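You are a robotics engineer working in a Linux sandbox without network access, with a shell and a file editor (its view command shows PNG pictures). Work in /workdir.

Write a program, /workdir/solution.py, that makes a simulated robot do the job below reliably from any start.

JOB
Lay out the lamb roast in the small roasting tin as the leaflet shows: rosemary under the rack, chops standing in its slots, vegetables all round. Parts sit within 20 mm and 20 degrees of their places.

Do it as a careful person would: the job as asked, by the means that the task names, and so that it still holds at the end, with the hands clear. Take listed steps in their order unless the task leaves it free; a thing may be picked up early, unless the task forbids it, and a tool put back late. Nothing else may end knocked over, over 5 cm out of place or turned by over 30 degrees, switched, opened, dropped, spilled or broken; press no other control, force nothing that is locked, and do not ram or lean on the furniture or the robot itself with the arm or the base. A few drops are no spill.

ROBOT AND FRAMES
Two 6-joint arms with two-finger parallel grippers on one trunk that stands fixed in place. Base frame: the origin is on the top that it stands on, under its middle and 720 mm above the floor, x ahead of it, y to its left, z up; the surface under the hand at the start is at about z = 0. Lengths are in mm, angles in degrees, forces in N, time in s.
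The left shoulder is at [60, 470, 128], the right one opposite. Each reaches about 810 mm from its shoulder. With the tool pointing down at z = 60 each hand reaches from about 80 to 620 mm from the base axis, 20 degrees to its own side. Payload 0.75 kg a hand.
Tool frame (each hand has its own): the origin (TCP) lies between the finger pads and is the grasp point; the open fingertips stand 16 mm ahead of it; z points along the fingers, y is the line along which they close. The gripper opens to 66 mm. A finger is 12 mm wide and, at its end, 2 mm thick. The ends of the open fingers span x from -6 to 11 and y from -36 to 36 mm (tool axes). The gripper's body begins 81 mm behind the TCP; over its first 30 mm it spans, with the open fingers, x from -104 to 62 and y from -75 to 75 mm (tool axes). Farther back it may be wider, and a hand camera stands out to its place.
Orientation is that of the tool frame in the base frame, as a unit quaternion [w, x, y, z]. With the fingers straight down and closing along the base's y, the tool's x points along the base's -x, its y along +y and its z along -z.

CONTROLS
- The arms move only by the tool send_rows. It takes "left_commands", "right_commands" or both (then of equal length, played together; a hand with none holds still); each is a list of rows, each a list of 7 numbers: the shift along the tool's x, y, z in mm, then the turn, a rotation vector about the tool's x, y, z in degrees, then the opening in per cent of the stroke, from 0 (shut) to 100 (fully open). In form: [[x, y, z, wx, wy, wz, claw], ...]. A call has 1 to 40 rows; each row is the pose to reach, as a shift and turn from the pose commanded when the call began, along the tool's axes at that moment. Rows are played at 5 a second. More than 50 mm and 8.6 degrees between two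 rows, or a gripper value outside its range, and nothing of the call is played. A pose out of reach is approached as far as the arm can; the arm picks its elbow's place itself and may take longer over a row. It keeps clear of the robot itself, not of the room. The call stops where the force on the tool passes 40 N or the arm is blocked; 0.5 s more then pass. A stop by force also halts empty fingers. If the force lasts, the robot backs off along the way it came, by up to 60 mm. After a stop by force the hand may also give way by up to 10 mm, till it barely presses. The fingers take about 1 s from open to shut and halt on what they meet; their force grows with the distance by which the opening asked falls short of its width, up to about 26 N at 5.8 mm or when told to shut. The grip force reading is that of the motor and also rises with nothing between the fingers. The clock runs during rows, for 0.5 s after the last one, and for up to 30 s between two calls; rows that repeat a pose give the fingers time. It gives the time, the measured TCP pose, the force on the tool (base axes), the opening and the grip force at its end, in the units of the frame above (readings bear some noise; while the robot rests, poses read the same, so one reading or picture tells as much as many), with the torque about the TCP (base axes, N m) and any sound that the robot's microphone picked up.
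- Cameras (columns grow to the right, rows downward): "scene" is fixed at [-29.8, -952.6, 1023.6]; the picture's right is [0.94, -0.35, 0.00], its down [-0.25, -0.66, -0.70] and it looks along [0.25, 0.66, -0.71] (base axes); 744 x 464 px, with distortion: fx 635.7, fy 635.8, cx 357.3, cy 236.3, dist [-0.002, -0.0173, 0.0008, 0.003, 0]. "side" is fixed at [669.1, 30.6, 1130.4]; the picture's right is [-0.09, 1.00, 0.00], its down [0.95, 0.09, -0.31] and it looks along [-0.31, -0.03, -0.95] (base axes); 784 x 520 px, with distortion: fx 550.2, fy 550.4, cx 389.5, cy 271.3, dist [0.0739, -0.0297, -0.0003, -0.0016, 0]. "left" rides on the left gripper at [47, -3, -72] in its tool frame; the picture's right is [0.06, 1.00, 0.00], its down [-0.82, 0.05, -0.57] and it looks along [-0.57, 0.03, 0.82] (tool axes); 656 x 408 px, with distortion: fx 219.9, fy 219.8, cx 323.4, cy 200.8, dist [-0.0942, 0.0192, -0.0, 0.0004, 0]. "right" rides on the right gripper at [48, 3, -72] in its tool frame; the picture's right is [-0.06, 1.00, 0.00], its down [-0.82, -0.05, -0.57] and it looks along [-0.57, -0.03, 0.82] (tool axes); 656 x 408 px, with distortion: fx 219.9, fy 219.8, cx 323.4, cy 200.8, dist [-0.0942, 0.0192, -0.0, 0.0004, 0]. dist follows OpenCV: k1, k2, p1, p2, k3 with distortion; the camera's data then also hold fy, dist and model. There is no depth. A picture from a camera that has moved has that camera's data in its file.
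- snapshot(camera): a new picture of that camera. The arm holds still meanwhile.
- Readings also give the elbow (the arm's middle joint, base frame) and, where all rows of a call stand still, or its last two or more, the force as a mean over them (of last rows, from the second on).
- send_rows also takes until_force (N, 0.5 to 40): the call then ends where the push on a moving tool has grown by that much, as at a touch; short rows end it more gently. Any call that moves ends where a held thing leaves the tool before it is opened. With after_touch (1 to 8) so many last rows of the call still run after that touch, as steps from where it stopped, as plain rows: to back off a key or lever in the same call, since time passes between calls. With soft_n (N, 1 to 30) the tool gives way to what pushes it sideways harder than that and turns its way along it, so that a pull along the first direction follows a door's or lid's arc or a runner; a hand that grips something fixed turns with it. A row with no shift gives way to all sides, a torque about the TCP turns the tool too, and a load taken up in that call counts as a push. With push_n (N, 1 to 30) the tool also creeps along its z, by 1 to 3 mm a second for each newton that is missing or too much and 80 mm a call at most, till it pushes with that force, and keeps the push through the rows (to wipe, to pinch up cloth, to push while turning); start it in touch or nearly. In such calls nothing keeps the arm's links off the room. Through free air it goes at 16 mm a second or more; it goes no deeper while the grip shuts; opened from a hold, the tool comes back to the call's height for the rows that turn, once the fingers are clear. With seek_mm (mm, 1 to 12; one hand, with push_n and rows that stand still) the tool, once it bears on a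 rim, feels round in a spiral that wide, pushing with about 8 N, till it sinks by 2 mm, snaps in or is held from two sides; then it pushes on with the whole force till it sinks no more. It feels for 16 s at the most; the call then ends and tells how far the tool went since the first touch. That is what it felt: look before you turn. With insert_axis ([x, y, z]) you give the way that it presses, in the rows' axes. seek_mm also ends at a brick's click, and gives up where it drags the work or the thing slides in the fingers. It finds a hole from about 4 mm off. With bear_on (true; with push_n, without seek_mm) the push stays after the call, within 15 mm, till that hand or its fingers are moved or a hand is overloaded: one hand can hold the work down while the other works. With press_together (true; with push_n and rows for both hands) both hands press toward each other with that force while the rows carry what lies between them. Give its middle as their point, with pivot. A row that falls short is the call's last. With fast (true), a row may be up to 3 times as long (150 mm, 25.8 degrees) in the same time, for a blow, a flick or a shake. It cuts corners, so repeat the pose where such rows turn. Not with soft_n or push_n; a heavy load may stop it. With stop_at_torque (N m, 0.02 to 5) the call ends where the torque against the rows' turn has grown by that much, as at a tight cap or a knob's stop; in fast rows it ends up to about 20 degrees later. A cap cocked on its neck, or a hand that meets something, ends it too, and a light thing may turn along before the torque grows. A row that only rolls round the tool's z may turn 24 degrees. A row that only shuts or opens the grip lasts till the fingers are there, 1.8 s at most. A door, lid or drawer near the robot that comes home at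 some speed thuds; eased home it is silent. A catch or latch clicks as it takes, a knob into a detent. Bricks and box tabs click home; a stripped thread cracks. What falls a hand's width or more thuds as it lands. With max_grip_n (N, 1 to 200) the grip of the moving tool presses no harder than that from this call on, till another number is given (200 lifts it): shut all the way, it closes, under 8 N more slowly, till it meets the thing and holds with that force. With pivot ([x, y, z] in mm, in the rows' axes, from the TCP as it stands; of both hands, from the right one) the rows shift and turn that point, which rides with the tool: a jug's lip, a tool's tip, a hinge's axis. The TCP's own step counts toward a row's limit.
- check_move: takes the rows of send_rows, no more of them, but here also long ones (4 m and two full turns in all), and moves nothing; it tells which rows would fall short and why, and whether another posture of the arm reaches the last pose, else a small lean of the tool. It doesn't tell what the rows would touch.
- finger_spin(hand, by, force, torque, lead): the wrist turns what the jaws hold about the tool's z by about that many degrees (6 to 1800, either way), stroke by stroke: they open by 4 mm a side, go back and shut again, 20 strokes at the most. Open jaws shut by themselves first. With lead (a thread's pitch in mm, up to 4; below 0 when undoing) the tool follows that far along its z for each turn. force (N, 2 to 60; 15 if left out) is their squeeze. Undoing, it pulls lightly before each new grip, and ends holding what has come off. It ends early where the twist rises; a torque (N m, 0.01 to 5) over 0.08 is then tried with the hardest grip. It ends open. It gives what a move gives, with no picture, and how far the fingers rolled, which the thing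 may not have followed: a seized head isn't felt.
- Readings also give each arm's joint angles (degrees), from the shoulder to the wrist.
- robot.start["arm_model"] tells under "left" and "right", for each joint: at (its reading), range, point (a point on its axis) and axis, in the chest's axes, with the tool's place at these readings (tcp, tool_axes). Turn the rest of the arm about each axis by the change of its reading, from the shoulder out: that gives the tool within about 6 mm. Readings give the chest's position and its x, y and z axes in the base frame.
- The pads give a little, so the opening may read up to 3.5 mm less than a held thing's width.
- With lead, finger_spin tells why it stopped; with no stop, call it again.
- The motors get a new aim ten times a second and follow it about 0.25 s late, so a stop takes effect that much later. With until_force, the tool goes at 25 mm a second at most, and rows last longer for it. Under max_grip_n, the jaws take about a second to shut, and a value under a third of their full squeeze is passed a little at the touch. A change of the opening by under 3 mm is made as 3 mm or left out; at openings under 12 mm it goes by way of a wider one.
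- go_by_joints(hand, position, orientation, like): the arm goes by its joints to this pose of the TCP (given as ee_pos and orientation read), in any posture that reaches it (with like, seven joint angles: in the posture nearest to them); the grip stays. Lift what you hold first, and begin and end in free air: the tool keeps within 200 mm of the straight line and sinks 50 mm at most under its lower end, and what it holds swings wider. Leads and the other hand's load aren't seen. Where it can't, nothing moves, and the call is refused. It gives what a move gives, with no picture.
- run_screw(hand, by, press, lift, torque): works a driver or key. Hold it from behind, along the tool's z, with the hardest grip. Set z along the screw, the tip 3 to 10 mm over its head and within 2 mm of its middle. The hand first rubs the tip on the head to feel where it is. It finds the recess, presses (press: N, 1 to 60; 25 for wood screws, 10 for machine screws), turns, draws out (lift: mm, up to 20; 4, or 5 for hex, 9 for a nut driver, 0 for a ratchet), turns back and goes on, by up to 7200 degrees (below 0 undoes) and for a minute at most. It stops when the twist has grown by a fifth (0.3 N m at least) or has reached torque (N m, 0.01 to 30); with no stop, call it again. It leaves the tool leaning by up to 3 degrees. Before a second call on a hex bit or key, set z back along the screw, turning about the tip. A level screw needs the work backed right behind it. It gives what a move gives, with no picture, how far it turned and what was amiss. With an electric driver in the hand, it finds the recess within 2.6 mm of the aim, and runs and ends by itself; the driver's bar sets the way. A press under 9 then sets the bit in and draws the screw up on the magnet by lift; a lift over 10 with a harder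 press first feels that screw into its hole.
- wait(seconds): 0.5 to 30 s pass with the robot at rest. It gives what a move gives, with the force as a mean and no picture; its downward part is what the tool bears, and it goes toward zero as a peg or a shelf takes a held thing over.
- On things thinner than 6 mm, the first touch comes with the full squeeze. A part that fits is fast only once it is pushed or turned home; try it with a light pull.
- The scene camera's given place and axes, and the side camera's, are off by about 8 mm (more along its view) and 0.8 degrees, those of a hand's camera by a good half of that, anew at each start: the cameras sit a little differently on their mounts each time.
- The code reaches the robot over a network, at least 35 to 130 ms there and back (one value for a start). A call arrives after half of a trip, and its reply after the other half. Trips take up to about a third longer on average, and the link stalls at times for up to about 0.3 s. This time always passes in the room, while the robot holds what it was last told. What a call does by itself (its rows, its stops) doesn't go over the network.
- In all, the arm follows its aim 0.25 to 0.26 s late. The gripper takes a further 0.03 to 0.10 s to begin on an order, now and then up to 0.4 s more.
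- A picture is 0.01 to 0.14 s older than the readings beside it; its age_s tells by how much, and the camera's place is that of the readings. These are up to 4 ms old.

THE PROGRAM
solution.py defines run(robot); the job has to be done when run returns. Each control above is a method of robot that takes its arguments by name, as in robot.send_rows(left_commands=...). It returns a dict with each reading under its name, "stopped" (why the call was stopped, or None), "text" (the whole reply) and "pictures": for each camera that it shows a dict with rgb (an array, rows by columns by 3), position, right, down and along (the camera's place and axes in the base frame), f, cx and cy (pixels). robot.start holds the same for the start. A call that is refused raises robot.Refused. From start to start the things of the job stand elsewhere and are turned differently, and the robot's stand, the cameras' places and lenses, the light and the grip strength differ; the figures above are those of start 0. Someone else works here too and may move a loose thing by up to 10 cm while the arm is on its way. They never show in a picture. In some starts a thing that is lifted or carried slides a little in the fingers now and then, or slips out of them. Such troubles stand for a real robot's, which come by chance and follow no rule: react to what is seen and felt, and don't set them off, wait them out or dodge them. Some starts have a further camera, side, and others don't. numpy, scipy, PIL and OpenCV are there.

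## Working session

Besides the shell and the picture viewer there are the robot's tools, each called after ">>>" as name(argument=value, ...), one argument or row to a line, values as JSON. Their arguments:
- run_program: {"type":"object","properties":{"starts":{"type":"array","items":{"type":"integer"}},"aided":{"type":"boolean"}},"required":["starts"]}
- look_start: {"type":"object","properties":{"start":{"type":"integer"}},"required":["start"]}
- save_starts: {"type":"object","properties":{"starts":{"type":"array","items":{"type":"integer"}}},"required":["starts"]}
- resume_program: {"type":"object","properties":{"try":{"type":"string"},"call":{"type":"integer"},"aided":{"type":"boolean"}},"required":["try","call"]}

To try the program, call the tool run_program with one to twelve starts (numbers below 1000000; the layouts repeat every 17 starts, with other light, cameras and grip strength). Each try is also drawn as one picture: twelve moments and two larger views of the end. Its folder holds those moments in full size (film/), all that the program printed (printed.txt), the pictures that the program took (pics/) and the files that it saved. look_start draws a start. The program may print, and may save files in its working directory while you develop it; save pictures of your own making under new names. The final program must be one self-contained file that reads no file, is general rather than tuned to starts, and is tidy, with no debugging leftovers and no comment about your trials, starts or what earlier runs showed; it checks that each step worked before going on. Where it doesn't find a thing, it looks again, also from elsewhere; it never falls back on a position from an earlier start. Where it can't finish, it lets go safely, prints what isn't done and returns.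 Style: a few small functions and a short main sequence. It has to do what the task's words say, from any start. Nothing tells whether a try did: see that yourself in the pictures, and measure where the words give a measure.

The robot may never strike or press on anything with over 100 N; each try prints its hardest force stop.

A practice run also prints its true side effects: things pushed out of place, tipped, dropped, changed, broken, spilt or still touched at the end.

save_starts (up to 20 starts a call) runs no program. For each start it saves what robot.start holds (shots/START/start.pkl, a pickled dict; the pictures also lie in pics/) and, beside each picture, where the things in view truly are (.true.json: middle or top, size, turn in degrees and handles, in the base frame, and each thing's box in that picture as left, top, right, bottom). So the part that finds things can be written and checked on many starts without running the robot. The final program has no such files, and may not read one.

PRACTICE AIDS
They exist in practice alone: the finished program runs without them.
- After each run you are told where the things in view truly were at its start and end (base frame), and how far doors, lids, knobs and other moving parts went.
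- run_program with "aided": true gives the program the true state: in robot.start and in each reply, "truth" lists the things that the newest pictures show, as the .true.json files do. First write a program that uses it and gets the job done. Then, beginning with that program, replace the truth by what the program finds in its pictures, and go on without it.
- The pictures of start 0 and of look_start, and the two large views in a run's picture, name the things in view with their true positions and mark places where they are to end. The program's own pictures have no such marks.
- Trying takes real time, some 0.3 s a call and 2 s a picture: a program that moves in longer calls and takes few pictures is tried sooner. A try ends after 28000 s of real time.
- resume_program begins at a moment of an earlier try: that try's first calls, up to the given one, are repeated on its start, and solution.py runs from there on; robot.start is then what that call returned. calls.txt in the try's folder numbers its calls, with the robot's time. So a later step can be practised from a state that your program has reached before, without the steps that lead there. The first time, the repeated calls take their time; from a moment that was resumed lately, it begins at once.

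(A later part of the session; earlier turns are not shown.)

```bash
cd /workdir/dev/src; cat 40_finding.py 50_planning.py; cat ../tr.py ../pics.py ../load.py ../build.py
```

```text
# ---------------------------------------------------------------- finding the parts

def edge_field(image, pitch):
    """Edge strength (0 to 1) as a complex number whose phase is twice the angle across the edge."""
    soft = cv2.GaussianBlur(np.sqrt(image.astype(np.float32)), (0, 0), max(0.6, 0.5 / pitch))
    slope = (cv2.Sobel(soft, -1, 1, 0) + 1j * cv2.Sobel(soft, -1, 0, 1)) / (8 * pitch)
    energy = (np.abs(slope) ** 2).sum(-1).astype(np.float32)
    doubled = (slope ** 2).sum(-1) / (0.6 * energy + cv2.GaussianBlur(energy, (0, 0), 3 / pitch) + 0.02)
    return np.dstack([doubled.real, doubled.imag]).astype(np.float32)


def hue_match(image, hue, pitch):
    """How well (0 to 1) a kind's hue shows near each pixel; for bare metal, how well any edge does."""
    if hue is None:
        return ndimage.maximum_filter(length(edge_field(image, pitch)), 1 + 2 * round(2.5 / pitch)) / 1.5
    hsv = cv2.cvtColor(image.astype(np.float32), cv2.COLOR_RGB2HSV)
    off = (hsv[..., 0] - hue[0] + 180) % 360 - 180
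    match = np.exp(-(off / hue[1]) ** 4) * np.clip(hsv[..., 1] / 0.2 - 0.4, 0, 1)
    return ndimage.maximum_filter(cv2.GaussianBlur(match, (0, 0), 1 / pitch), 1 + 2 * round(2.5 / pitch))


def across(directions):
    """The edge field's value that an edge along each 2-d direction gives."""
    x, y = directions[..., 0], directions[..., 1]
    return np.stack([y * y - x * x, -2 * x * y], -1) / (x * x + y * y + 1e-6)[..., None]


def belief(kind, edges, colour):
    return edges * np.clip(colour / kind.share, 0, 1) ** 2


def seeds(kind, views, centre, half_x, half_y, count, pitch=2.0):
    """The likeliest poses of a kind in a region, by matching its outline to the views seen from above."""
    found = []
    for support in (0,) if kind in (TIN, RACK) else (0, 12):
        grid = plane(shift(*centre[:2], support + kind.level), half_x, half_y, pitch)
        total, weights = np.zeros(grid.shape, np.float32), np.full(grid.shape[:2], 0.02, np.float32)
        for view in views:
            pixels, quality = view.project(grid)
            image = lookup(view.rgb, pixels)
            quality = ndimage.minimum_filter(quality, 3) ** 2
            total += np.dstack([edge_field(image, pitch), hue_match(image, kind.hue, pitch)]) * quality[..., None]
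            weights += quality
        layers = cv2.split(cv2.GaussianBlur(total / weights[..., None], (0, 0), 1))
        size = length(kind.body - kind.body.mean(0)).max()
        yaws = np.arange(0, 360 / kind.symmetry, 15 if kind.symmetry > 4 else 350 / size)
        poses = turn(Z, yaws) @ kind.rest
        scores = []
        for pose in poses:
            real, imaginary, colour = (cv2.filter2D(layer, -1, stamp, borderType=cv2.BORDER_CONSTANT)
                                       for layer, stamp in zip(layers, template(kind, pose, pitch)))
            scores.append(belief(kind, real + imaginary, colour))
        scores = np.array(scores)
        best, which = scores.max(0), scores.argmax(0)
        peaks = np.argwhere(best == ndimage.maximum_filter(best, 11))
        found += [(best[i, j], shift(*grid[i, j, :2], support) @ poses[which[i, j]]) for i, j in peaks if best[i, j] > 0.02]
    chosen = []
    for _, pose in sorted(found, key=lambda pair: -pair[0]):
        if len(chosen) < count and all(length(pose[:2, 3] - other[:2, 3]) > 25 for other in chosen):
            chosen.append(pose)
    return chosen


def template(kind, pose, pitch):
    """What a kind's outline and colour look like from above: three filter kernels."""
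    points, directions = apply(pose, kind.edges[:, 0]), kind.edges[:, 1] @ pose[:3, :3].T
    level = np.abs(points[:, Z] - kind.level) < 12
    reach = int((length(points[:, :2]).max() + 15) / pitch)
    stamps = np.zeros((2 * reach + 1, 2 * reach + 1, 3), np.float32)

    def cells(spots):
        return tuple(np.round(spots[:, 1::-1] / pitch).astype(int).T + reach)

    np.add.at(stamps[..., :2], cells(points[level]), across(directions[level]) / level.sum())
    np.add.at(stamps[..., 2], cells(apply(pose, kind.coloured[:, :3])), kind.coloured[:, 3])
    return cv2.split(stamps)


class Closeup:
    """A view's picture of one part, as a camera aimed straight at it would take it."""

    def __init__(self, view, kind, middle, radius):
        self.pitch = max(0.7, radius / 130)
        sight = middle - view.pose[:3, 3]
        self.distance = length(sight)
        aim = shift(*middle)
        aim[:3, :3] = Rotation.align_vectors([sight], [[0, 0, 1]])[0].as_matrix()
        self.to_camera, self.radius = np.linalg.inv(aim), radius
        pixels, quality = view.project(plane(aim, radius, radius, self.pitch))
        self.image = lookup(view.rgb, pixels)
        seen = ndimage.minimum_filter(quality > 0, 5)
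        self.weight = np.minimum(300 / self.distance, 2) ** 2
        self.layers = np.dstack([edge_field(self.image, self.pitch), hue_match(self.image, kind.hue, self.pitch), seen]) * seen[..., None]
        self.layers = self.layers.astype(np.float32)

    def pixels(self, poses, points):
        local = apply((self.to_camera @ poses).astype(np.float32), points.astype(np.float32))
        return (local[..., :2] / (1 + local[..., 2:] / self.distance) + self.radius) / self.pitch

    def judge(self, kind, poses, blur):
        """For each pose: mean edge agreement, mean hue match and the share that is in view."""
        layers = cv2.GaussianBlur(self.layers, (0, 0), blur / self.pitch)
        spots = self.pixels(poses, kind.edges[:, 0])
        wanted = across(self.pixels(poses, kind.edges.sum(1)) - spots)
        if kind.convex:
            angles = np.linspace(0, 2 * np.pi, 32, endpoint=False)
            ways = np.c_[np.cos(angles), np.sin(angles)].astype(np.float32)
            body = self.pixels(poses, kind.body)
            outmost = (ways @ body.transpose(0, 2, 1)).argmax(-1)
            spots = np.concatenate([spots, np.take_along_axis(body, outmost[..., None], 1)], 1)
            wanted = np.concatenate([wanted, np.broadcast_to(-across(ways), (len(poses), 32, 2))], 1)
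        values = lookup(layers, spots)
        colour = lookup(layers, self.pixels(poses, kind.coloured[:, :3]))[..., 2] @ kind.coloured[:, 3]
        return np.stack([(values[..., :2] * wanted).sum(-1).mean(1), colour, values[..., 3].mean(1)])


def fit(kind, pose, views, spread):
    """Adjust a pose within a spread (shifts and turns in base axes) till the outline suits the views.

    Returns the part there, with the belief that edges and colour give it.
    """
    middle = apply(pose, kind.body).mean(0)
    radius = length(kind.body - kind.body.mean(0)).max() + 3 * spread[0] + 5
    quality = [view.project(apply(pose, kind.body)[None])[1].mean() for view in views]
    closeups = [Closeup(views[k], kind, middle, radius) for k in np.argsort(quality)[::-1][:6] if quality[k] > 0.03]
    if not closeups:
        return Part(kind, pose)
    spread, random = np.array(spread, float), np.random.default_rng(0)
    mean, scatter = np.zeros(6), np.eye(6)
    for blur in np.geomspace(max(1.5, spread[0] / 1.5), 0.7, 12):
        tries = np.r_[[mean], random.multivariate_normal(mean, scatter, 160)]
        poses = shift(*middle) @ nudge(tries * spread) @ shift(*-middle) @ pose
        edges, colour, seen = sum(closeup.weight * closeup.judge(kind, poses, blur) for closeup in closeups)
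        score = (edges + 0.3 * kind.share * colour) / (seen[0] + 1e-6) - 0.002 * (tries ** 2).sum(1)
        elite = tries[np.argsort(score)[-16:]]
        mean, scatter = elite.mean(0), 0.75 * np.cov(elite.T) + 0.25 * scatter
    return Part(kind, poses[0], belief(kind, edges[0] / (seen[0] + 0.05), colour[0] / (seen[0] + 0.05)))


def locate(kind, pose, views):
    """Fit a part that lies flat near a pose. Where that is not convincing, try the poses that it may be taken for."""
    spread = (3, 3, 3, 0, 0, 1.5 if kind is TIN else 5)
    part = fit(kind, pose, views, spread)
    if 0.4 < part.belief / kind.least < 1.7 or kind is SPRIG:
        spread = (3, 3, 4, 10, 10, 8) if kind.convex else spread
        others = [fit(kind, (pose if kind.convex else part.pose) @ change, views, spread) for change in kind.lookalikes]
        return max([part] + [other for other in others if other.belief > 1.1 * part.belief], key=lambda p: p.belief)
    return part


def find_parts(views, known):
    """The known parts and those that the views show besides, at most as many of each name as the job has."""
    parts = list(known)

    def free(point):
        return all(length((point - other.middle)[:2]) > 30 for other in parts if other.kind not in (TIN, RACK))

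    for kind in KINDS:
        missing = kind.count - sum(part.kind.name == kind.name for part in parts)
        for pose in seeds(kind, views, (345, -70), 345, 760, kind.count + 5) if missing else []:
            if missing and (kind in (TIN, RACK) or free(Part(kind, pose).middle)):
                part = locate(kind, pose, views)
                if part.belief > kind.least and (kind in (TIN, RACK) or free(part.middle)):
                    parts.append(part)
                    missing -= 1
    return parts


def bare_ground(views, tin):
    """Points of the table that show the plain colour which it has round the tin."""
    grid = plane(shift(320), 270, 750, 10)
    colour = np.full(grid.shape, 1e-9)
    for view in views:
        pixels, quality = view.project(grid)
        colour += lookup(cv2.blur(view.rgb, (5, 5)), pixels) * quality[..., None] ** 3
    tint = colour / colour.sum(-1, keepdims=True)
    beyond = (np.abs(apply(np.linalg.inv(tin.pose), grid)[..., :2]) - [177, 137]).max(-1)
    return grid[length(tint - np.median(tint[(beyond > 0) & (beyond < 100)], 0)) < 0.04]


# ---------------------------------------------------------------- planning

DETOUR = 4                                  # the cost of setting a part down on its way
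RAISE = np.array([0, -1, 0, 0, 0, 0])       # joint change that swings a whole arm up
FINGER = [(x, outer - radius, z, radius) for z, outer, radius, xs in (
    (15, 2, 1, (0, 7)), (8, 5.5, 2.5, (-2, 8)), (0, 9, 4.5, (-4, 7)), (-10, 13.5, 6, (-7, 8)),
    (-25, 20, 8, (-10, 10)), (-48, 27, 10, (-17, 0, 17)), (-65, 25, 10, (-12, 12))) for x in xs]
GRIPPER = ([(x, y, -88, 17) for x in (-10, 6) for y in range(-60, 61, 20)] + [(53, 0, -83, 17), (-50, 0, -122, 30)]
           + [(-88, y, -122, 33) for y in (-8, 8)] + [(0, 0, z, 48) for z in (-140, -175, -210)])
ROBOT_BODY = np.concatenate(
    [ring(radius, radius, radius, z, 12)[:, 0] + [*SHOULDER[side][:2], 0] for side in SHOULDER
     for radius, z in [(110, 15), (85, 25)] + [(70, z) for z in range(30, 200, 15)]]
    + [ring(radius, radius, radius, z, 12)[:, 0] for radius, z in [(60, 20), (50, 45)] + [(30, z) for z in range(60, 400, 20)]])


def hand(gap):
    """The hand as spheres (x, y, z, radius) in the tool frame."""
    finger = np.array(FINGER) + [0, gap / 2, 0, 0]
    return np.r_[finger, finger * [1, -1, 1, 1], GRIPPER]


def above(pose, height):
    """The tool pose that lies higher by so much, along a way that passes between the fingers."""
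    way = np.eye(3)[Z] - pose[..., Z, Y, None] * pose[..., :3, Y]
    return shift(*np.moveaxis(height * way, -1, 0)) @ pose


def lean(pose):
    """By how much a tool pose is off pointing straight down."""
    return np.degrees(np.arccos(np.clip(-pose[..., Z, Z], -1, 1)))


class Room:
    """What a hand has to keep clear of. Ground counts as the higher the farther it is from any that was seen bare."""

    def __init__(self, parts, seen):
        self.things = cKDTree(np.concatenate([part.points for part in parts] + [ROBOT_BODY]))
        grid = plane(shift(), 1100, 1100, 10)
        unknown = np.ones(grid.shape[:2], bool)
        unknown[self.cells(seen)] = False
        leaflet = (grid[..., X] - LEAFLET[X, 3]) * LEAFLET[Z, X] / LEAFLET[X, X] * (np.abs(grid[..., Y] + 70) < 370)
        self.ground = np.clip(np.maximum(10 * ndimage.distance_transform_edt(unknown) - 50, leaflet), 0, 210)
        self.ground[~unknown] = 0

    @staticmethod
    def cells(points):
        return tuple(np.clip(np.round(points[..., axis] / 10).astype(int) + 110, 0, 220) for axis in (Y, X))

    def clearance(self, poses, spheres, floor=0):
        centres = apply(poses, spheres[:, :3])
        to_things = self.things.query(centres, distance_upper_bound=70)[0]
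        to_ground = centres[..., Z] - np.maximum(self.ground[self.cells(centres)] - 20, floor)
        return (np.minimum(to_things, to_ground) - spheres[:, 3]).min(-1)


def grasp_costs(arm, room, kind, poses, gap):
    """How awkward each grasp is on a part at each pose, by reach, clearance and lean: (pose, grasp, turn)."""
    tools = poses[:, None, None] @ kind.turns @ kind.grasps[:, None]
    joints = np.stack([arm.joints_for(above(tools, height)) for height in (0, kind.hover)])
    slack = np.minimum(joints - LOWEST, HIGHEST - joints).min((0, -1))
    usable = (slack > -1) & (lean(tools) < 63) & (np.abs(tools[..., Z, Y]) < 0.8)
    floors = np.broadcast_to(apply(poses, kind.body)[..., Z].min(1)[:, None, None], usable.shape)[usable, None]
    clear = np.min([room.clearance(above(tools[usable], height), hand(gap), floors - 5) for height in (0, 20)], 0)
    costs = np.full(usable.shape, np.inf)
    costs[usable] = np.exp((3 - slack[usable]) / 2) + np.exp((2 - clear) / 1.5) + (lean(tools[usable]) / 40) ** 2
    return costs


@dataclass
class Move:
    arm: object
    part: Part
    take: np.ndarray        # the tool's pose in the frame of the part as it lies
    target: np.ndarray      # where the part is to be set down
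    put: np.ndarray         # the tool's pose in that frame
    cost: float


def relay_spots(kind, room, bare):
    """Poses on bare ground between the arms at which a part can be set down on its way."""
    spots = np.random.permutation(bare[(np.abs(bare[:, Y]) < 380) & (bare[:, X] < 560) & (length(bare) > 190)])[:900]
    poses = shift(*spots.T) @ turn(Z, np.random.uniform(0, 360, len(spots))) @ kind.rest
    points = apply(poses, kind.body[::3])
    free = (room.things.query(points)[0].min(1) > 12) & (cKDTree(bare[:, :2]).query(points[..., :2])[0].max(1) < 8)
    return poses[free][:200 if kind.symmetry < 4 else 60]


def plan_move(arms, room, bare, part, goal):
    """The best way to bring a part to its goal, or else to a spot from which it can be brought there."""
    def costs(kind, poses, gap):
        return np.array([grasp_costs(arm, room, kind, poses, gap) for arm in arms])

    def best(targets, onward):
        put = costs(kind, targets, kind.release)
        total = take.min(-1) + put.min(-1) + onward[:, None]
        arm, target, grasp = np.unravel_index(total.argmin(), total.shape)
        ends = [kind.turns[table[grasp].argmin()] @ kind.grasps[grasp] for table in (take[arm, 0], put[arm, target])]
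        return Move(arms[arm], part, ends[0], targets[target], ends[1], total.min())

    kind, upright = part.kind, part.kind.upright or part.kind
    take = costs(kind, part.pose[None], kind.opening)
    leeway = np.array([(0, 0), (5, 0), (-5, 0), (0, 5), (0, -5)][:5 if kind.convex else 1])
    goals = goal @ shift(*leeway.T)
    moves = [] if kind.upright else [best(goals, length(leeway) / 10)]
    if not moves or moves[0].cost > DETOUR:
        spots = relay_spots(upright, room, bare)
        last_leg = costs(upright, goals, upright.release).min((1, 3))[:, None] + costs(upright, spots, upright.opening).min(-1)
        moves.append(best(spots, DETOUR + last_leg.min((0, 2))))
    if kind.upright and moves[0].cost > 4 * DETOUR:
        spots = relay_spots(kind, room, bare)
        moves.append(best(spots, np.full(len(spots), 4 * DETOUR)))
    return min(moves, key=lambda move: move.cost)


def lifted(arm, pose, height):
    """Joint angles that hold the tool so much above a pose: straight up as far as the arm reaches, then swung up."""
    rises = np.linspace(0, height, 9)
    joints = arm.joints_for(above(pose, rises[:, None]))
    reached = max(0, np.cumprod(np.all((joints > LOWEST + 2) & (joints < HIGHEST - 2), -1)).sum() - 1)
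    radius = length((pose[:3, 3] - SHOULDER[arm.side])[:2])
    return np.clip(joints[reached] + RAISE * np.degrees((height - rises[reached]) / max(radius, 250)), LOWEST, HIGHEST)


def plan_route(arm, room, end, spheres):
    """Joint angles to pass on the way to an end: the hand rises no more than it needs to clear everything."""
    def cost(route):
        path = np.concatenate([np.linspace(a, b, count) for a, b, count in zip(route, route[1:], (5, 30, 5))])
        clear = room.clearance(true_tool(arm.side, path, arm.flaws), spheres)
        return np.exp((25 - clear) / 6).mean() + np.abs(np.diff(route, axis=0)).max(1).sum() / 300

    ups = [[lifted(arm, true_tool(arm.side, joints, arm.flaws), height) for height in (0, 40, 80, 130, 200)]
           + [np.clip(joints + 30 * RAISE, LOWEST, HIGHEST)] for joints in (arm.joints, end)]
    return min(([arm.joints, first, second, end] for first, second in itertools.product(*ups)), key=cost)[1:]


# python tr.py run first last name-filter : changes of the truth and tool poses by call
exec(open('load.py').read())
np.set_printoptions(precision=1)
log=pickle.load(open(f'/workdir/runs/{sys.argv[1]}/log.pkl','rb'));a,b=int(sys.argv[2]),int(sys.argv[3]);old=set()
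for k,(n,kw,o) in enumerate(log):
    cur={(t['name'].split()[-1],*[int(c) for c in t['centre']],int(t['yaw']),t.get('tilt')) for t in o.get('truth',[]) if any(w in t['name'] for w in sys.argv[4:])}
    new=cur-old;old|=cur
    if a<=k<=b and (new or o.get('stopped')):
        s=[x[:-9] for x in kw if x.endswith('_commands')]
        print(k,n[:4],(s[0][0],[round(x) for x in o[s[0]+'_ee_pos']],o[s[0]+'_finger_gap']) if s else '',sorted(new),(o.get('stopped') or '')[:70])
# python pics.py run cols scale first last [rows]   (first,last = numbers in log.pkl)
import sys,glob,cv2,pickle
from sheet import sheet
run=sys.argv[1];cols=int(sys.argv[2]);sc=float(sys.argv[3]);log=pickle.load(open(f'/workdir/runs/{run}/log.pkl','rb'))
F=[f for f in sorted(glob.glob(f'/workdir/runs/{run}/pics/*.png'),key=lambda f:int(f.split('/')[-1].split('_')[0])) if '/000_' not in f]
K=[k for k,l in enumerate(log) if l[0]=='snapshot'];want=[tuple(map(int,(r+'-'+r).split('-')[:2])) for r in sys.argv[4].split(',')]
S=[(k,f) for k,f in zip(K,F) if any(a<=k<=b for a,b in want)]
ims=[cv2.resize(cv2.imread(f),(656,408)) for k,f in S]
if len(sys.argv)>5: ims=[i[:int(sys.argv[5]),110:540] for i in ims]
sheet(ims,cols,'/workdir/view/a.png',sc,[str(k) for k,f in S]);print(len(S))
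import pickle,sys,time,os
os.environ['OMP_NUM_THREADS']='1';os.environ['OPENBLAS_NUM_THREADS']='1'
import glob
for _f in sorted(glob.glob('/workdir/dev/src/[0-9]*.py')): exec(compile(open(_f).read(),_f,'exec'))
from sheet import sheet
np.set_printoptions(precision=2,suppress=True,linewidth=200)
def load(run):
    log=pickle.load(open(f'/workdir/runs/{run}/log.pkl','rb'));V=[];truth={};files=[f for f in sorted(glob.glob(f'/workdir/runs/{run}/pics/*.png'),key=lambda f:int(f.split('/')[-1].split('_')[0])) if '/000_' not in f]
    for k,(name,kw,o) in enumerate(log):
        if 'left_ee_pos' in o: last=o
        for t in o.get('truth',[]): truth[t['name'],tuple(t['centre'])]=t
        if name=='snapshot':
            side=kw['camera'];p=dict(o['pictures'][side],rgb=cv2.imread(files[len(V)])[...,::-1].copy())
            V.append((side,np.delete(last.get(side+'_joint angles',[0]*7),2),p,k))
    return log,V,list(truth.values())
def show(ims,cols,scale=1,labels=None): sheet([np.ascontiguousarray(i[...,::-1]) if i.ndim==3 else cv2.cvtColor(i,cv2.COLOR_GRAY2BGR) for i in ims],cols,'/workdir/view/a.png',scale,labels)
def calibrated(st):
    log,V,truth=load(f'008_start{st}');fl,poses,P=pickle.load(open(f'/workdir/dev/cal{st}.pkl','rb'))
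    views=[View(s,q,p,fl[s]) for s,q,p,k in V]
    for v,p in zip(views,poses): v.pose=p
    for side in SHOULDER:
        own=[v for v in views if v.side==side];g=white_balance(own)
        for v in own: v.rgb=(v.rgb*g).astype('u1')
    return views,truth,P
def ortho(views,grid,pw=4):
    A=np.zeros(grid.shape);W=np.zeros(grid.shape[:2])+1e-30
    for v in views:
        px,w=v.project(grid);w=w**pw;A+=lookup(v.rgb,px)*w[...,None];W+=w
    return (A/W[...,None]).astype('u1')
def crop(v,c,half=42,pitch=.4):
    c=np.array(c,float);w=c-v.pose[:3,3];w/=length(w);r=np.cross(w,[0,0,1.]);r/=length(r);P=shift(*c);P[:3,:3]=np.c_[r,np.cross(w,r),w]
    g=plane(P,half,half,pitch);px,q=v.project(g);return cv2.remap(v.rgb,px.astype('f4'),None,cv2.INTER_CUBIC),P,np.degrees(np.arccos(-w[2]))
def best(views,c,n):
    q=np.array([v.project(np.array([[c]],float))[1][0,0] for v in views]);return [views[i] for i in np.argsort(-q)[:n] if q[i]>0]
def overlay(kind,pose,views,n=2,size=200):
    out=[];mid=apply(pose,kind.body).mean(0);r=length(kind.body-kind.body.mean(0)).max()+10
    q=[v.project(apply(pose,kind.body)[None])[1].mean() for v in views]
    for k in np.argsort(q)[::-1][:n]:
        c=Closeup(views[k],kind,mid,r);s=size/c.image.shape[0];im=cv2.resize(c.image,(size,size),interpolation=cv2.INTER_CUBIC)
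        P=c.pixels(pose,kind.edges[:,0])
        for p in P: cv2.circle(im,tuple(int(round(a)) for a in ((p+.5)*s-.5)*4),3,(0,255,255),-1,shift=2)
        if kind.convex: cv2.polylines(im,[cv2.convexHull((((c.pixels(pose,kind.body)+.5)*s-.5)*4).round().astype('i4'))],True,(255,0,255),1,shift=2)
        out.append(im)
    return out
def yaw(p): return np.degrees(np.arctan2(p[1,0],p[0,0]))
def tilt(p): return np.degrees(np.arccos(np.clip(p[2,2],-1,1)))
import sys
open('/workdir/solution.py','w').write(''.join(open('/workdir/dev/src/'+n+'.py').read() for n in sys.argv[1:]).rstrip()+'\n')
```

>>> run_program(
  starts=[34,36,37],
  aided=true,
)

```text
start 34: the program ran to its end; ended at 436 s after 199 calls; force stops 0; side effects: none; picture: runs/013_start34/film.png
truly, at the start (base frame, mm): small roasting tin middle [254.0, 62.0, 23.0], turned 0.0 degrees; long rosemary sprig middle [533.0, 291.0, 5.0], turned -33.0 degrees; long rosemary sprig middle [511.0, 57.0, 5.0], turned -77.0 degrees; wire chop rack middle [588.0, 428.0, 29.0], turned 168.0 degrees; lamb chop middle [231.0, 502.0, 23.0], turned -13.0 degrees; lamb chop middle [321.0, 505.0, 23.0], turned -15.0 degrees; lamb chop middle [407.0, 503.0, 23.0], turned -12.0 degrees; lamb chop middle [230.0, 352.0, 23.0], turned 167.0 degrees; lamb chop middle [307.0, 351.0, 23.0], turned 164.0 degrees; potato round middle [433.0, -231.0, 24.0], turned -164.0 degrees; potato round middle [333.0, -192.0, 24.0], turned -52.0 degrees; potato round middle [588.0, -310.0, 12.0], turned -166.0 degrees; potato round middle [499.0, -442.0, 12.0], turned -177.0 degrees; tomato half middle [301.0, -270.0, 26.0], turned -93.0 degrees; tomato half middle [262.0, -353.0, 26.0], turned 82.0 degrees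; tomato half middle [171.0, -325.0, 14.0], turned 4.0 degrees
truly, at the end (base frame, mm): small roasting tin middle [254.0, 61.0, 23.0], turned 0.0 degrees; long rosemary sprig middle [256.0, 84.0, 9.0], turned 171.0 degrees; long rosemary sprig middle [511.0, 57.0, 5.0], turned -77.0 degrees; wire chop rack middle [588.0, 428.0, 29.0], turned 168.0 degrees; lamb chop middle [231.0, 502.0, 23.0], turned -13.0 degrees; lamb chop middle [321.0, 505.0, 23.0], turned -15.0 degrees; lamb chop middle [407.0, 503.0, 23.0], turned -12.0 degrees; lamb chop middle [230.0, 352.0, 23.0], turned 167.0 degrees; lamb chop middle [307.0, 351.0, 23.0], turned 164.0 degrees; potato round middle [433.0, -231.0, 24.0], turned -164.0 degrees; potato round middle [333.0, -192.0, 24.0], turned -52.0 degrees; potato round middle [588.0, -310.0, 12.0], turned -166.0 degrees; potato round middle [499.0, -442.0, 12.0], turned -177.0 degrees; tomato half middle [301.0, -270.0, 26.0], turned -93.0 degrees; tomato half middle [262.0, -353.0, 26.0], turned 82.0 degrees; tomato half middle [171.0, -325.0, 14.0], turned 4.0 degrees
the fingers did not get round the sprig
the fingers did not get round the sprig
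the fingers did not get round the sprig
the fingers did not get round the sprig
the fingers did not get round the sprig
the fingers did not get round the sprig
the fingers did not get round the sprig
open: ['sprig', 'rack', 'chop', 'chop', 'chop', 'chop', 'chop', 'potato', 'potato', 'potato', 'potato', 'tomato', 'tomato', 'tomato', 'tomato', 'pepper', 'pepper', 'onion', 'onion']
calls 200 cpu 73

start 36: the program ran to its end; ended at 545 s after 218 calls; force stops 0; side effects: none; picture: runs/013_start36/film.png
truly, at the start (base frame, mm): small roasting tin middle [224.0, -218.0, 23.0], turned -180.0 degrees; long rosemary sprig middle [539.0, -25.0, 5.0], turned 177.0 degrees; long rosemary sprig middle [480.0, -211.0, 5.0], turned -31.0 degrees; wire chop rack middle [555.0, 109.0, 29.0], turned 170.0 degrees; lamb chop middle [208.0, 199.0, 23.0], turned -15.0 degrees; lamb chop middle [298.0, 198.0, 23.0], turned -17.0 degrees; lamb chop middle [383.0, 194.0, 23.0], turned -14.0 degrees; lamb chop middle [201.0, 49.0, 23.0], turned 165.0 degrees; lamb chop middle [278.0, 45.0, 23.0], turned 162.0 degrees; potato round middle [532.0, -408.0, 12.0], turned -177.0 degrees; potato round middle [593.0, -559.0, 12.0], turned -96.0 degrees; potato round middle [169.0, -712.0, 12.0], turned 167.0 degrees; potato round middle [532.0, -291.0, 12.0], turned 102.0 degrees; tomato half middle [422.0, -735.0, 14.0], turned -175.0 degrees; tomato half middle [292.0, -738.0, 14.0], turned -6.0 degrees; tomato half middle [377.0, -581.0, 26.0], turned -78.0 degrees
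truly, at the end (base frame, mm): small roasting tin middle [224.0, -219.0, 23.0], turned -180.0 degrees; long rosemary sprig middle [539.0, -25.0, 5.0], turned 177.0 degrees; long rosemary sprig middle [223.0, -242.0, 9.0], turned 6.0 degrees; wire chop rack middle [555.0, 109.0, 29.0], turned 170.0 degrees; lamb chop middle [208.0, 199.0, 23.0], turned -15.0 degrees; lamb chop middle [298.0, 198.0, 23.0], turned -17.0 degrees; lamb chop middle [383.0, 194.0, 23.0], turned -14.0 degrees; lamb chop middle [201.0, 49.0, 23.0], turned 165.0 degrees; lamb chop middle [278.0, 45.0, 23.0], turned 162.0 degrees; potato round middle [532.0, -408.0, 12.0], turned -177.0 degrees; potato round middle [593.0, -559.0, 12.0], turned -96.0 degrees; potato round middle [169.0, -712.0, 12.0], turned 167.0 degrees; potato round middle [532.0, -291.0, 12.0], turned 102.0 degrees; tomato half middle [422.0, -735.0, 14.0], turned -175.0 degrees; tomato half middle [292.0, -738.0, 14.0], turned -6.0 degrees; tomato half middle [377.0, -581.0, 26.0], turned -78.0 degrees
the sprig did not get down to its place
the sprig did not get down to its place
the fingers did not get round the sprig
the fingers did not get round the sprig
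the fingers did not get round the sprig
the fingers did not get round the sprig
the fingers did not get round the sprig
open: ['sprig', 'rack', 'chop', 'chop', 'chop', 'chop', 'chop', 'potato', 'potato', 'potato', 'potato', 'tomato', 'tomato', 'tomato', 'tomato', 'pepper', 'pepper', 'onion', 'onion']
calls 219 cpu 119

start 37: the program ran to its end; ended at 1047 s after 492 calls; force stops 0; side effects: none; picture: runs/013_start37/film.png
truly, at the start (base frame, mm): small roasting tin middle [298.0, -58.0, 23.0], turned 3.0 degrees; long rosemary sprig middle [125.0, 154.0, 5.0], turned -104.0 degrees; long rosemary sprig middle [431.0, 234.0, 17.0], turned -90.0 degrees; wire chop rack middle [570.0, 363.0, 29.0], turned -1.0 degrees; lamb chop middle [235.0, 385.0, 23.0], turned -13.0 degrees; lamb chop middle [325.0, 387.0, 23.0], turned -15.0 degrees; lamb chop middle [411.0, 385.0, 23.0], turned -12.0 degrees; lamb chop middle [233.0, 235.0, 23.0], turned 167.0 degrees; lamb chop middle [310.0, 234.0, 23.0], turned 164.0 degrees; potato round middle [310.0, -447.0, 24.0], turned -107.0 degrees; potato round middle [449.0, -541.0, 12.0], turned -156.0 degrees; potato round middle [174.0, -356.0, 19.0], turned 76.0 degrees; potato round middle [533.0, -297.0, 19.0], turned 104.0 degrees; tomato half middle [315.0, -538.0, 14.0], turned -36.0 degrees; tomato half middle [548.0, -412.0, 14.0], turned 129.0 degrees; tomato half middle [296.0, -342.0, 26.0], turned 46.0 degrees
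truly, at the end (base frame, mm): small roasting tin middle [298.0, -58.0, 23.0], turned 3.0 degrees; long rosemary sprig middle [296.0, -51.0, 9.0], turned 3.0 degrees; long rosemary sprig middle [297.0, -89.0, 9.0], turned 0.0 degrees; wire chop rack middle [297.0, -54.0, 33.0], turned 4.0 degrees; lamb chop middle [111.0, -239.0, 59.0], turned -106.0 degrees; lamb chop middle [328.0, -50.0, 82.0], turned 4.0 degrees; lamb chop middle [361.0, -47.0, 82.0], turned 5.0 degrees; lamb chop middle [233.0, 234.0, 23.0], turned 167.0 degrees; lamb chop middle [296.0, -57.0, 82.0], turned 5.0 degrees; potato round middle [310.0, -447.0, 24.0], turned -107.0 degrees; potato round middle [449.0, -541.0, 12.0], turned -156.0 degrees; potato round middle [174.0, -356.0, 19.0], turned 76.0 degrees; potato round middle [533.0, -297.0, 19.0], turned 104.0 degrees; tomato half middle [315.0, -538.0, 14.0], turned -36.0 degrees; tomato half middle [548.0, -412.0, 14.0], turned 129.0 degrees; tomato half middle [296.0, -342.0, 26.0], turned 46.0 degrees
the sprig did not get down to its place
the sprig did not get down to its place
the sprig did not get down to its place
the chop did not get down to its place
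the chop did not get down to its place
the chop did not get down to its place
the chop did not get down to its place
open: ['chop', 'chop', 'potato', 'potato', 'potato', 'potato', 'tomato', 'tomato', 'tomato', 'tomato', 'pepper', 'pepper', 'onion', 'onion']
calls 493 cpu 121
```

```bash
cd /workdir; head -40 runs/013_start34/lines.txt; echo; head -50 runs/013_start36/lines.txt
```

```text
50 found ti65 ch57 ch53 ch53 ch56 ch58 pe66 pe72 on75 on68 to76 to77 to75 to75 po68 po65 po68 po65 sp32 sp35 ra23
50 sprig left 2.0 [535.7 295.2   7.4] -> [254.3  78.9   4.5] lean 0 0
52   see sprig 0.36 [-0.8 -0.1 -0.3  0.3] at [532.1 299.6   0.5]
54   see sprig 0.37 [0.  0.  0.  0.3] at [532.2 299.6   0.6]
57   down -3 True [-1.9  0.4 -0.8] [0.3 0.5 0.3]
58   gap 21.4 3.2
63   gap 21.1
66   down -5 True [ 1.  -1.2  1.6] [-0.3  0.2  0.1]
70   see sprig 0.33 [-0.5 -7.6 -0.3 -9.2] at [254.6  86.5   4.3]
70 sprig left 2.1 [512.2  58.5   8.6] -> [254.8  48.9   4.5] lean 0 0
72   see sprig 0.34 [ 3.   3.  -0.2 -0.3] at [516.4  61.    1.9]
74   see sprig 0.36 [ 0.2 -0.2 -0.6 -0.3] at [516.3  60.8   1.3]
76   down 20 True [ 0.7 -0.2 29.6] [-0.   0.  -0.2]
78 SETBACK the fingers did not get round the sprig
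89   see tin 0.68 [ 0.1  0.4  0.4 -0.1] at [254.5  64.4   2.4]
89   see chop 0.45 [-1.7 -4.6 -1.2  0. ] at [232.1 447.7  25.1]
89   see chop 0.43 [-0.3 -0.6 -0.7 -0. ] at [316.  451.7  23.4]
89   see chop 0.40 [ 0.5  0.3 -0.5 -0. ] at [404.1 451.7  22.6]
89   see chop 0.52 [0.  0.1 0.4 0. ] at [307.7 413.4  23.9]
89   see chop 0.52 [ 0.7  0.3 -0.5 -0. ] at [227.4 413.8  22.9]
89   see pepper 0.46 [-0.3 -0.8 -0.2 -3.3] at [ 322.1 -426.8   -0.3]
89   see onion 0.70 [-1.6  1.1  3.3 -0.1] at [ 515.8 -183.    15.7]
89   see onion 0.66 [-0.  -0.2  0.3 -0.9] at [477.9 -48.6   1.5]
89   see tomato 0.75 [-0.2 -0.1  0.5 -2.1] at [548.8 -69.6   2.2]
89   see tomato 0.72 [-0.3  0.5  1.2 -3.1] at [ 307.2 -266.2   13.9]
89   see tomato 0.63 [ 0.1  0.9  1.1 -1.1] at [ 270.5 -349.5   13.2]
89   see potato 0.58 [-0.8  1.5  0.2 -4.1] at [ 507.3 -432.8    1.3]
89   see potato 0.73 [-1.7  2.   1.6 -4.6] at [ 436.  -222.7   16.2]
89   see potato 0.54 [-3.3  3.5  3.7  1.2] at [ 590.4 -298.1    5.3]
89   see potato 0.71 [-0.7  1.7  1.8  1. ] at [ 336.7 -186.5   16.8]
89   see sprig 0.32 [-1.1 -2.9  0.6  1.4] at [513.2  61.3   1.9]
89   see sprig 0.27 [ 0.5  0.8 -0.8  1.4] at [254.   85.9   3.4]
89   see rack 0.23 [ 0.9  3.5  1.2 -0.2] at [581.9 434.    0.1]
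89   known ti ch ch ch ch ch pe pe on on to to to to po po po po sp sp ra
89 sprig left 2.1 [512.6  56.4   8.4] -> [254.7  48.4   4.9] lean 0 0
92   see sprig 0.33 [ 0.8  2.2  0.3 -0.8] at [515.5  61.1   2.2]
94   see sprig 0.33 [-0.3 -0.5 -0.3  0.1] at [514.9  61.2   2. ]
96   down 20 True [-0.8 -0.1 30.5] [-0.5 -0.2  0. ]
98 SETBACK the fingers did not get round the sprig
109   see tin 0.67 [-0.1  0.  -0.3  0. ] at [254.6  64.4   2.1]

50 found ti60 ch64 ch63 ch65 ch65 ch60 pe76 pe73 on80 on81 to81 to76 to72 to66 po65 po67 po66 po68 sp36 sp32 ra30
50 sprig right 2.0 [ 490.9 -210.3    9.6] -> [ 230.5 -231.9    1.8] lean 0 0
52   see sprig 0.36 [-0.1  0.5 -0.4 -0.1] at [ 488.  -206.     2.7]
54   see sprig 0.38 [-0.1 -0.3 -0.5  0. ] at [ 487.8 -206.2    2.1]
57   down -3 False [ 0.4  0.3 -2.2] [ 0.1  0.  -0.1]
58   gap 35.7 3.8
63   gap 0.0
66   down -5 True [-0.6  0.5  3.2] [ 0.1 -0.2 -0. ]
69 SETBACK the sprig did not get down to its place
79   see tin 0.60 [ 0.6 -0.4 -0.1  0.1] at [ 230.8 -218.4   -0.8]
79   see chop 0.59 [-2.4 -0.3  1.6  0. ] at [285.2 101.4  25.6]
79   see chop 0.46 [ 0.9 -0.3 -1.7  0. ] at [208.  138.9  23.6]
79   see chop 0.05 [ 2.  13.8 -8.3 -0. ] at [281.1 133.9  23. ]
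79   see chop 0.59 [-1.8  0.9  1.8  0. ] at [206.2 103.2  25.2]
79   see pepper 0.67 [-0.2 -0.   1.3  1.6] at [ 306.7 -617.4   13.2]
79   see pepper 0.71 [ 0.1  0.1 -1.   1.3] at [ 223.3 -440.    11.2]
79   see onion 0.82 [ 0.4 -0.4  0.3  2.1] at [ 275.1 -545.2   12.3]
79   see onion 0.70 [-0.2  0.4  0.8 -1.6] at [ 549.  -720.6    0.7]
79   see tomato 0.75 [-0.6  0.1  0.9 -4.1] at [ 491.1 -541.2   13.8]
79   see tomato 0.74 [-0.1  0.2  0.3 -3.3] at [ 388.7 -578.3   12.6]
79   see tomato 0.64 [0.1 0.1 0.5 1. ] at [ 435.8 -730.4    0. ]
79   see tomato 0.49 [-0.7 -0.6 -0.6 -4.3] at [ 305.3 -735.7   -1.8]
79   see potato 0.60 [-0.9  0.4  0.3  3.8] at [ 603.2 -552.1    2.2]
79   see potato 0.66 [-0.2 -0.2  0.5  0.2] at [ 539.1 -286.     3.9]
79   see potato 0.65 [-1.   1.4  1.3  0.8] at [ 539.7 -401.6    4.3]
79   see potato 0.66 [ 0.1  0.5  1.6 -3.5] at [ 183.4 -710.7    1.6]
79   see sprig 0.00 [ 2.3 -1.7  0.  -1.6] at [ 233.6 -234.1  123.9]
79   see sprig 0.31 [1.1 1.  1.3 0.5] at [540.5 -22.    3.3]
79   see rack 0.31 [0.1 1.1 0.9 0.2] at [555.  112.4   3.1]
79   known ti ch ch ch ch pe pe on on to to to to po po po po sp ra sp
79 sprig right 2.0 [ 487.  -216.4   10.4] -> [ 231.1 -232.4    1.7] lean 0 0
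81   see sprig 0.36 [ 1.4  1.3 -0.6 -0.1] at [ 485.8 -212.2    3.4]
83   see sprig 0.42 [-1.2  1.  -0.6 -3. ] at [ 485.3 -210.8    2.7]
86   down -3 False [-1.8  1.5 -2. ] [0.3 0.  0.3]
87   gap 20.4 2.9
92   gap 20.4
95   down -5 True [0.5 0.  3.3] [0.1 0.1 0.3]
99   see sprig 0.37 [ 0.1 -4.9  0.5  7.2] at [ 231.3 -237.2    2.2]
99 sprig right 4.8 [536.  -20.1   9.8] -> [ 230.5 -202.4    1.7] lean 20 20
101   see sprig 0.36 [-0.4 -0.5 -0.3 -0.3] at [540.9 -21.5   3. ]
103   see sprig 0.37 [-0.3 -0.1 -0.4 -0.2] at [541.2 -21.4   2.6]
106   down -3 False [ 0.8  0.4 -0.2] [ 0.1  0.  -0.1]
107   gap 36.4 2.7
111   see tin 0.67 [ 2.2  0.8  0.4 -0.1] at [ 233.  -217.5   -0.5]
112   gap 0.0
115   down -5 True [ 0.2 -0.1  2.9] [-0.3 -0.1 -0.2]
118 SETBACK the sprig did not get down to its place
128   see tin 0.59 [ 0.2 -0.4 -0.1 -0.2] at [ 231.1 -218.7   -0.9]
128   see chop 0.66 [-0.1  0.1 -1.  -0. ] at [285.3 102.3  25.7]
128   see chop 0.48 [-0.4 -0.1  1.  -0. ] at [208.1 139.9  24. ]
```

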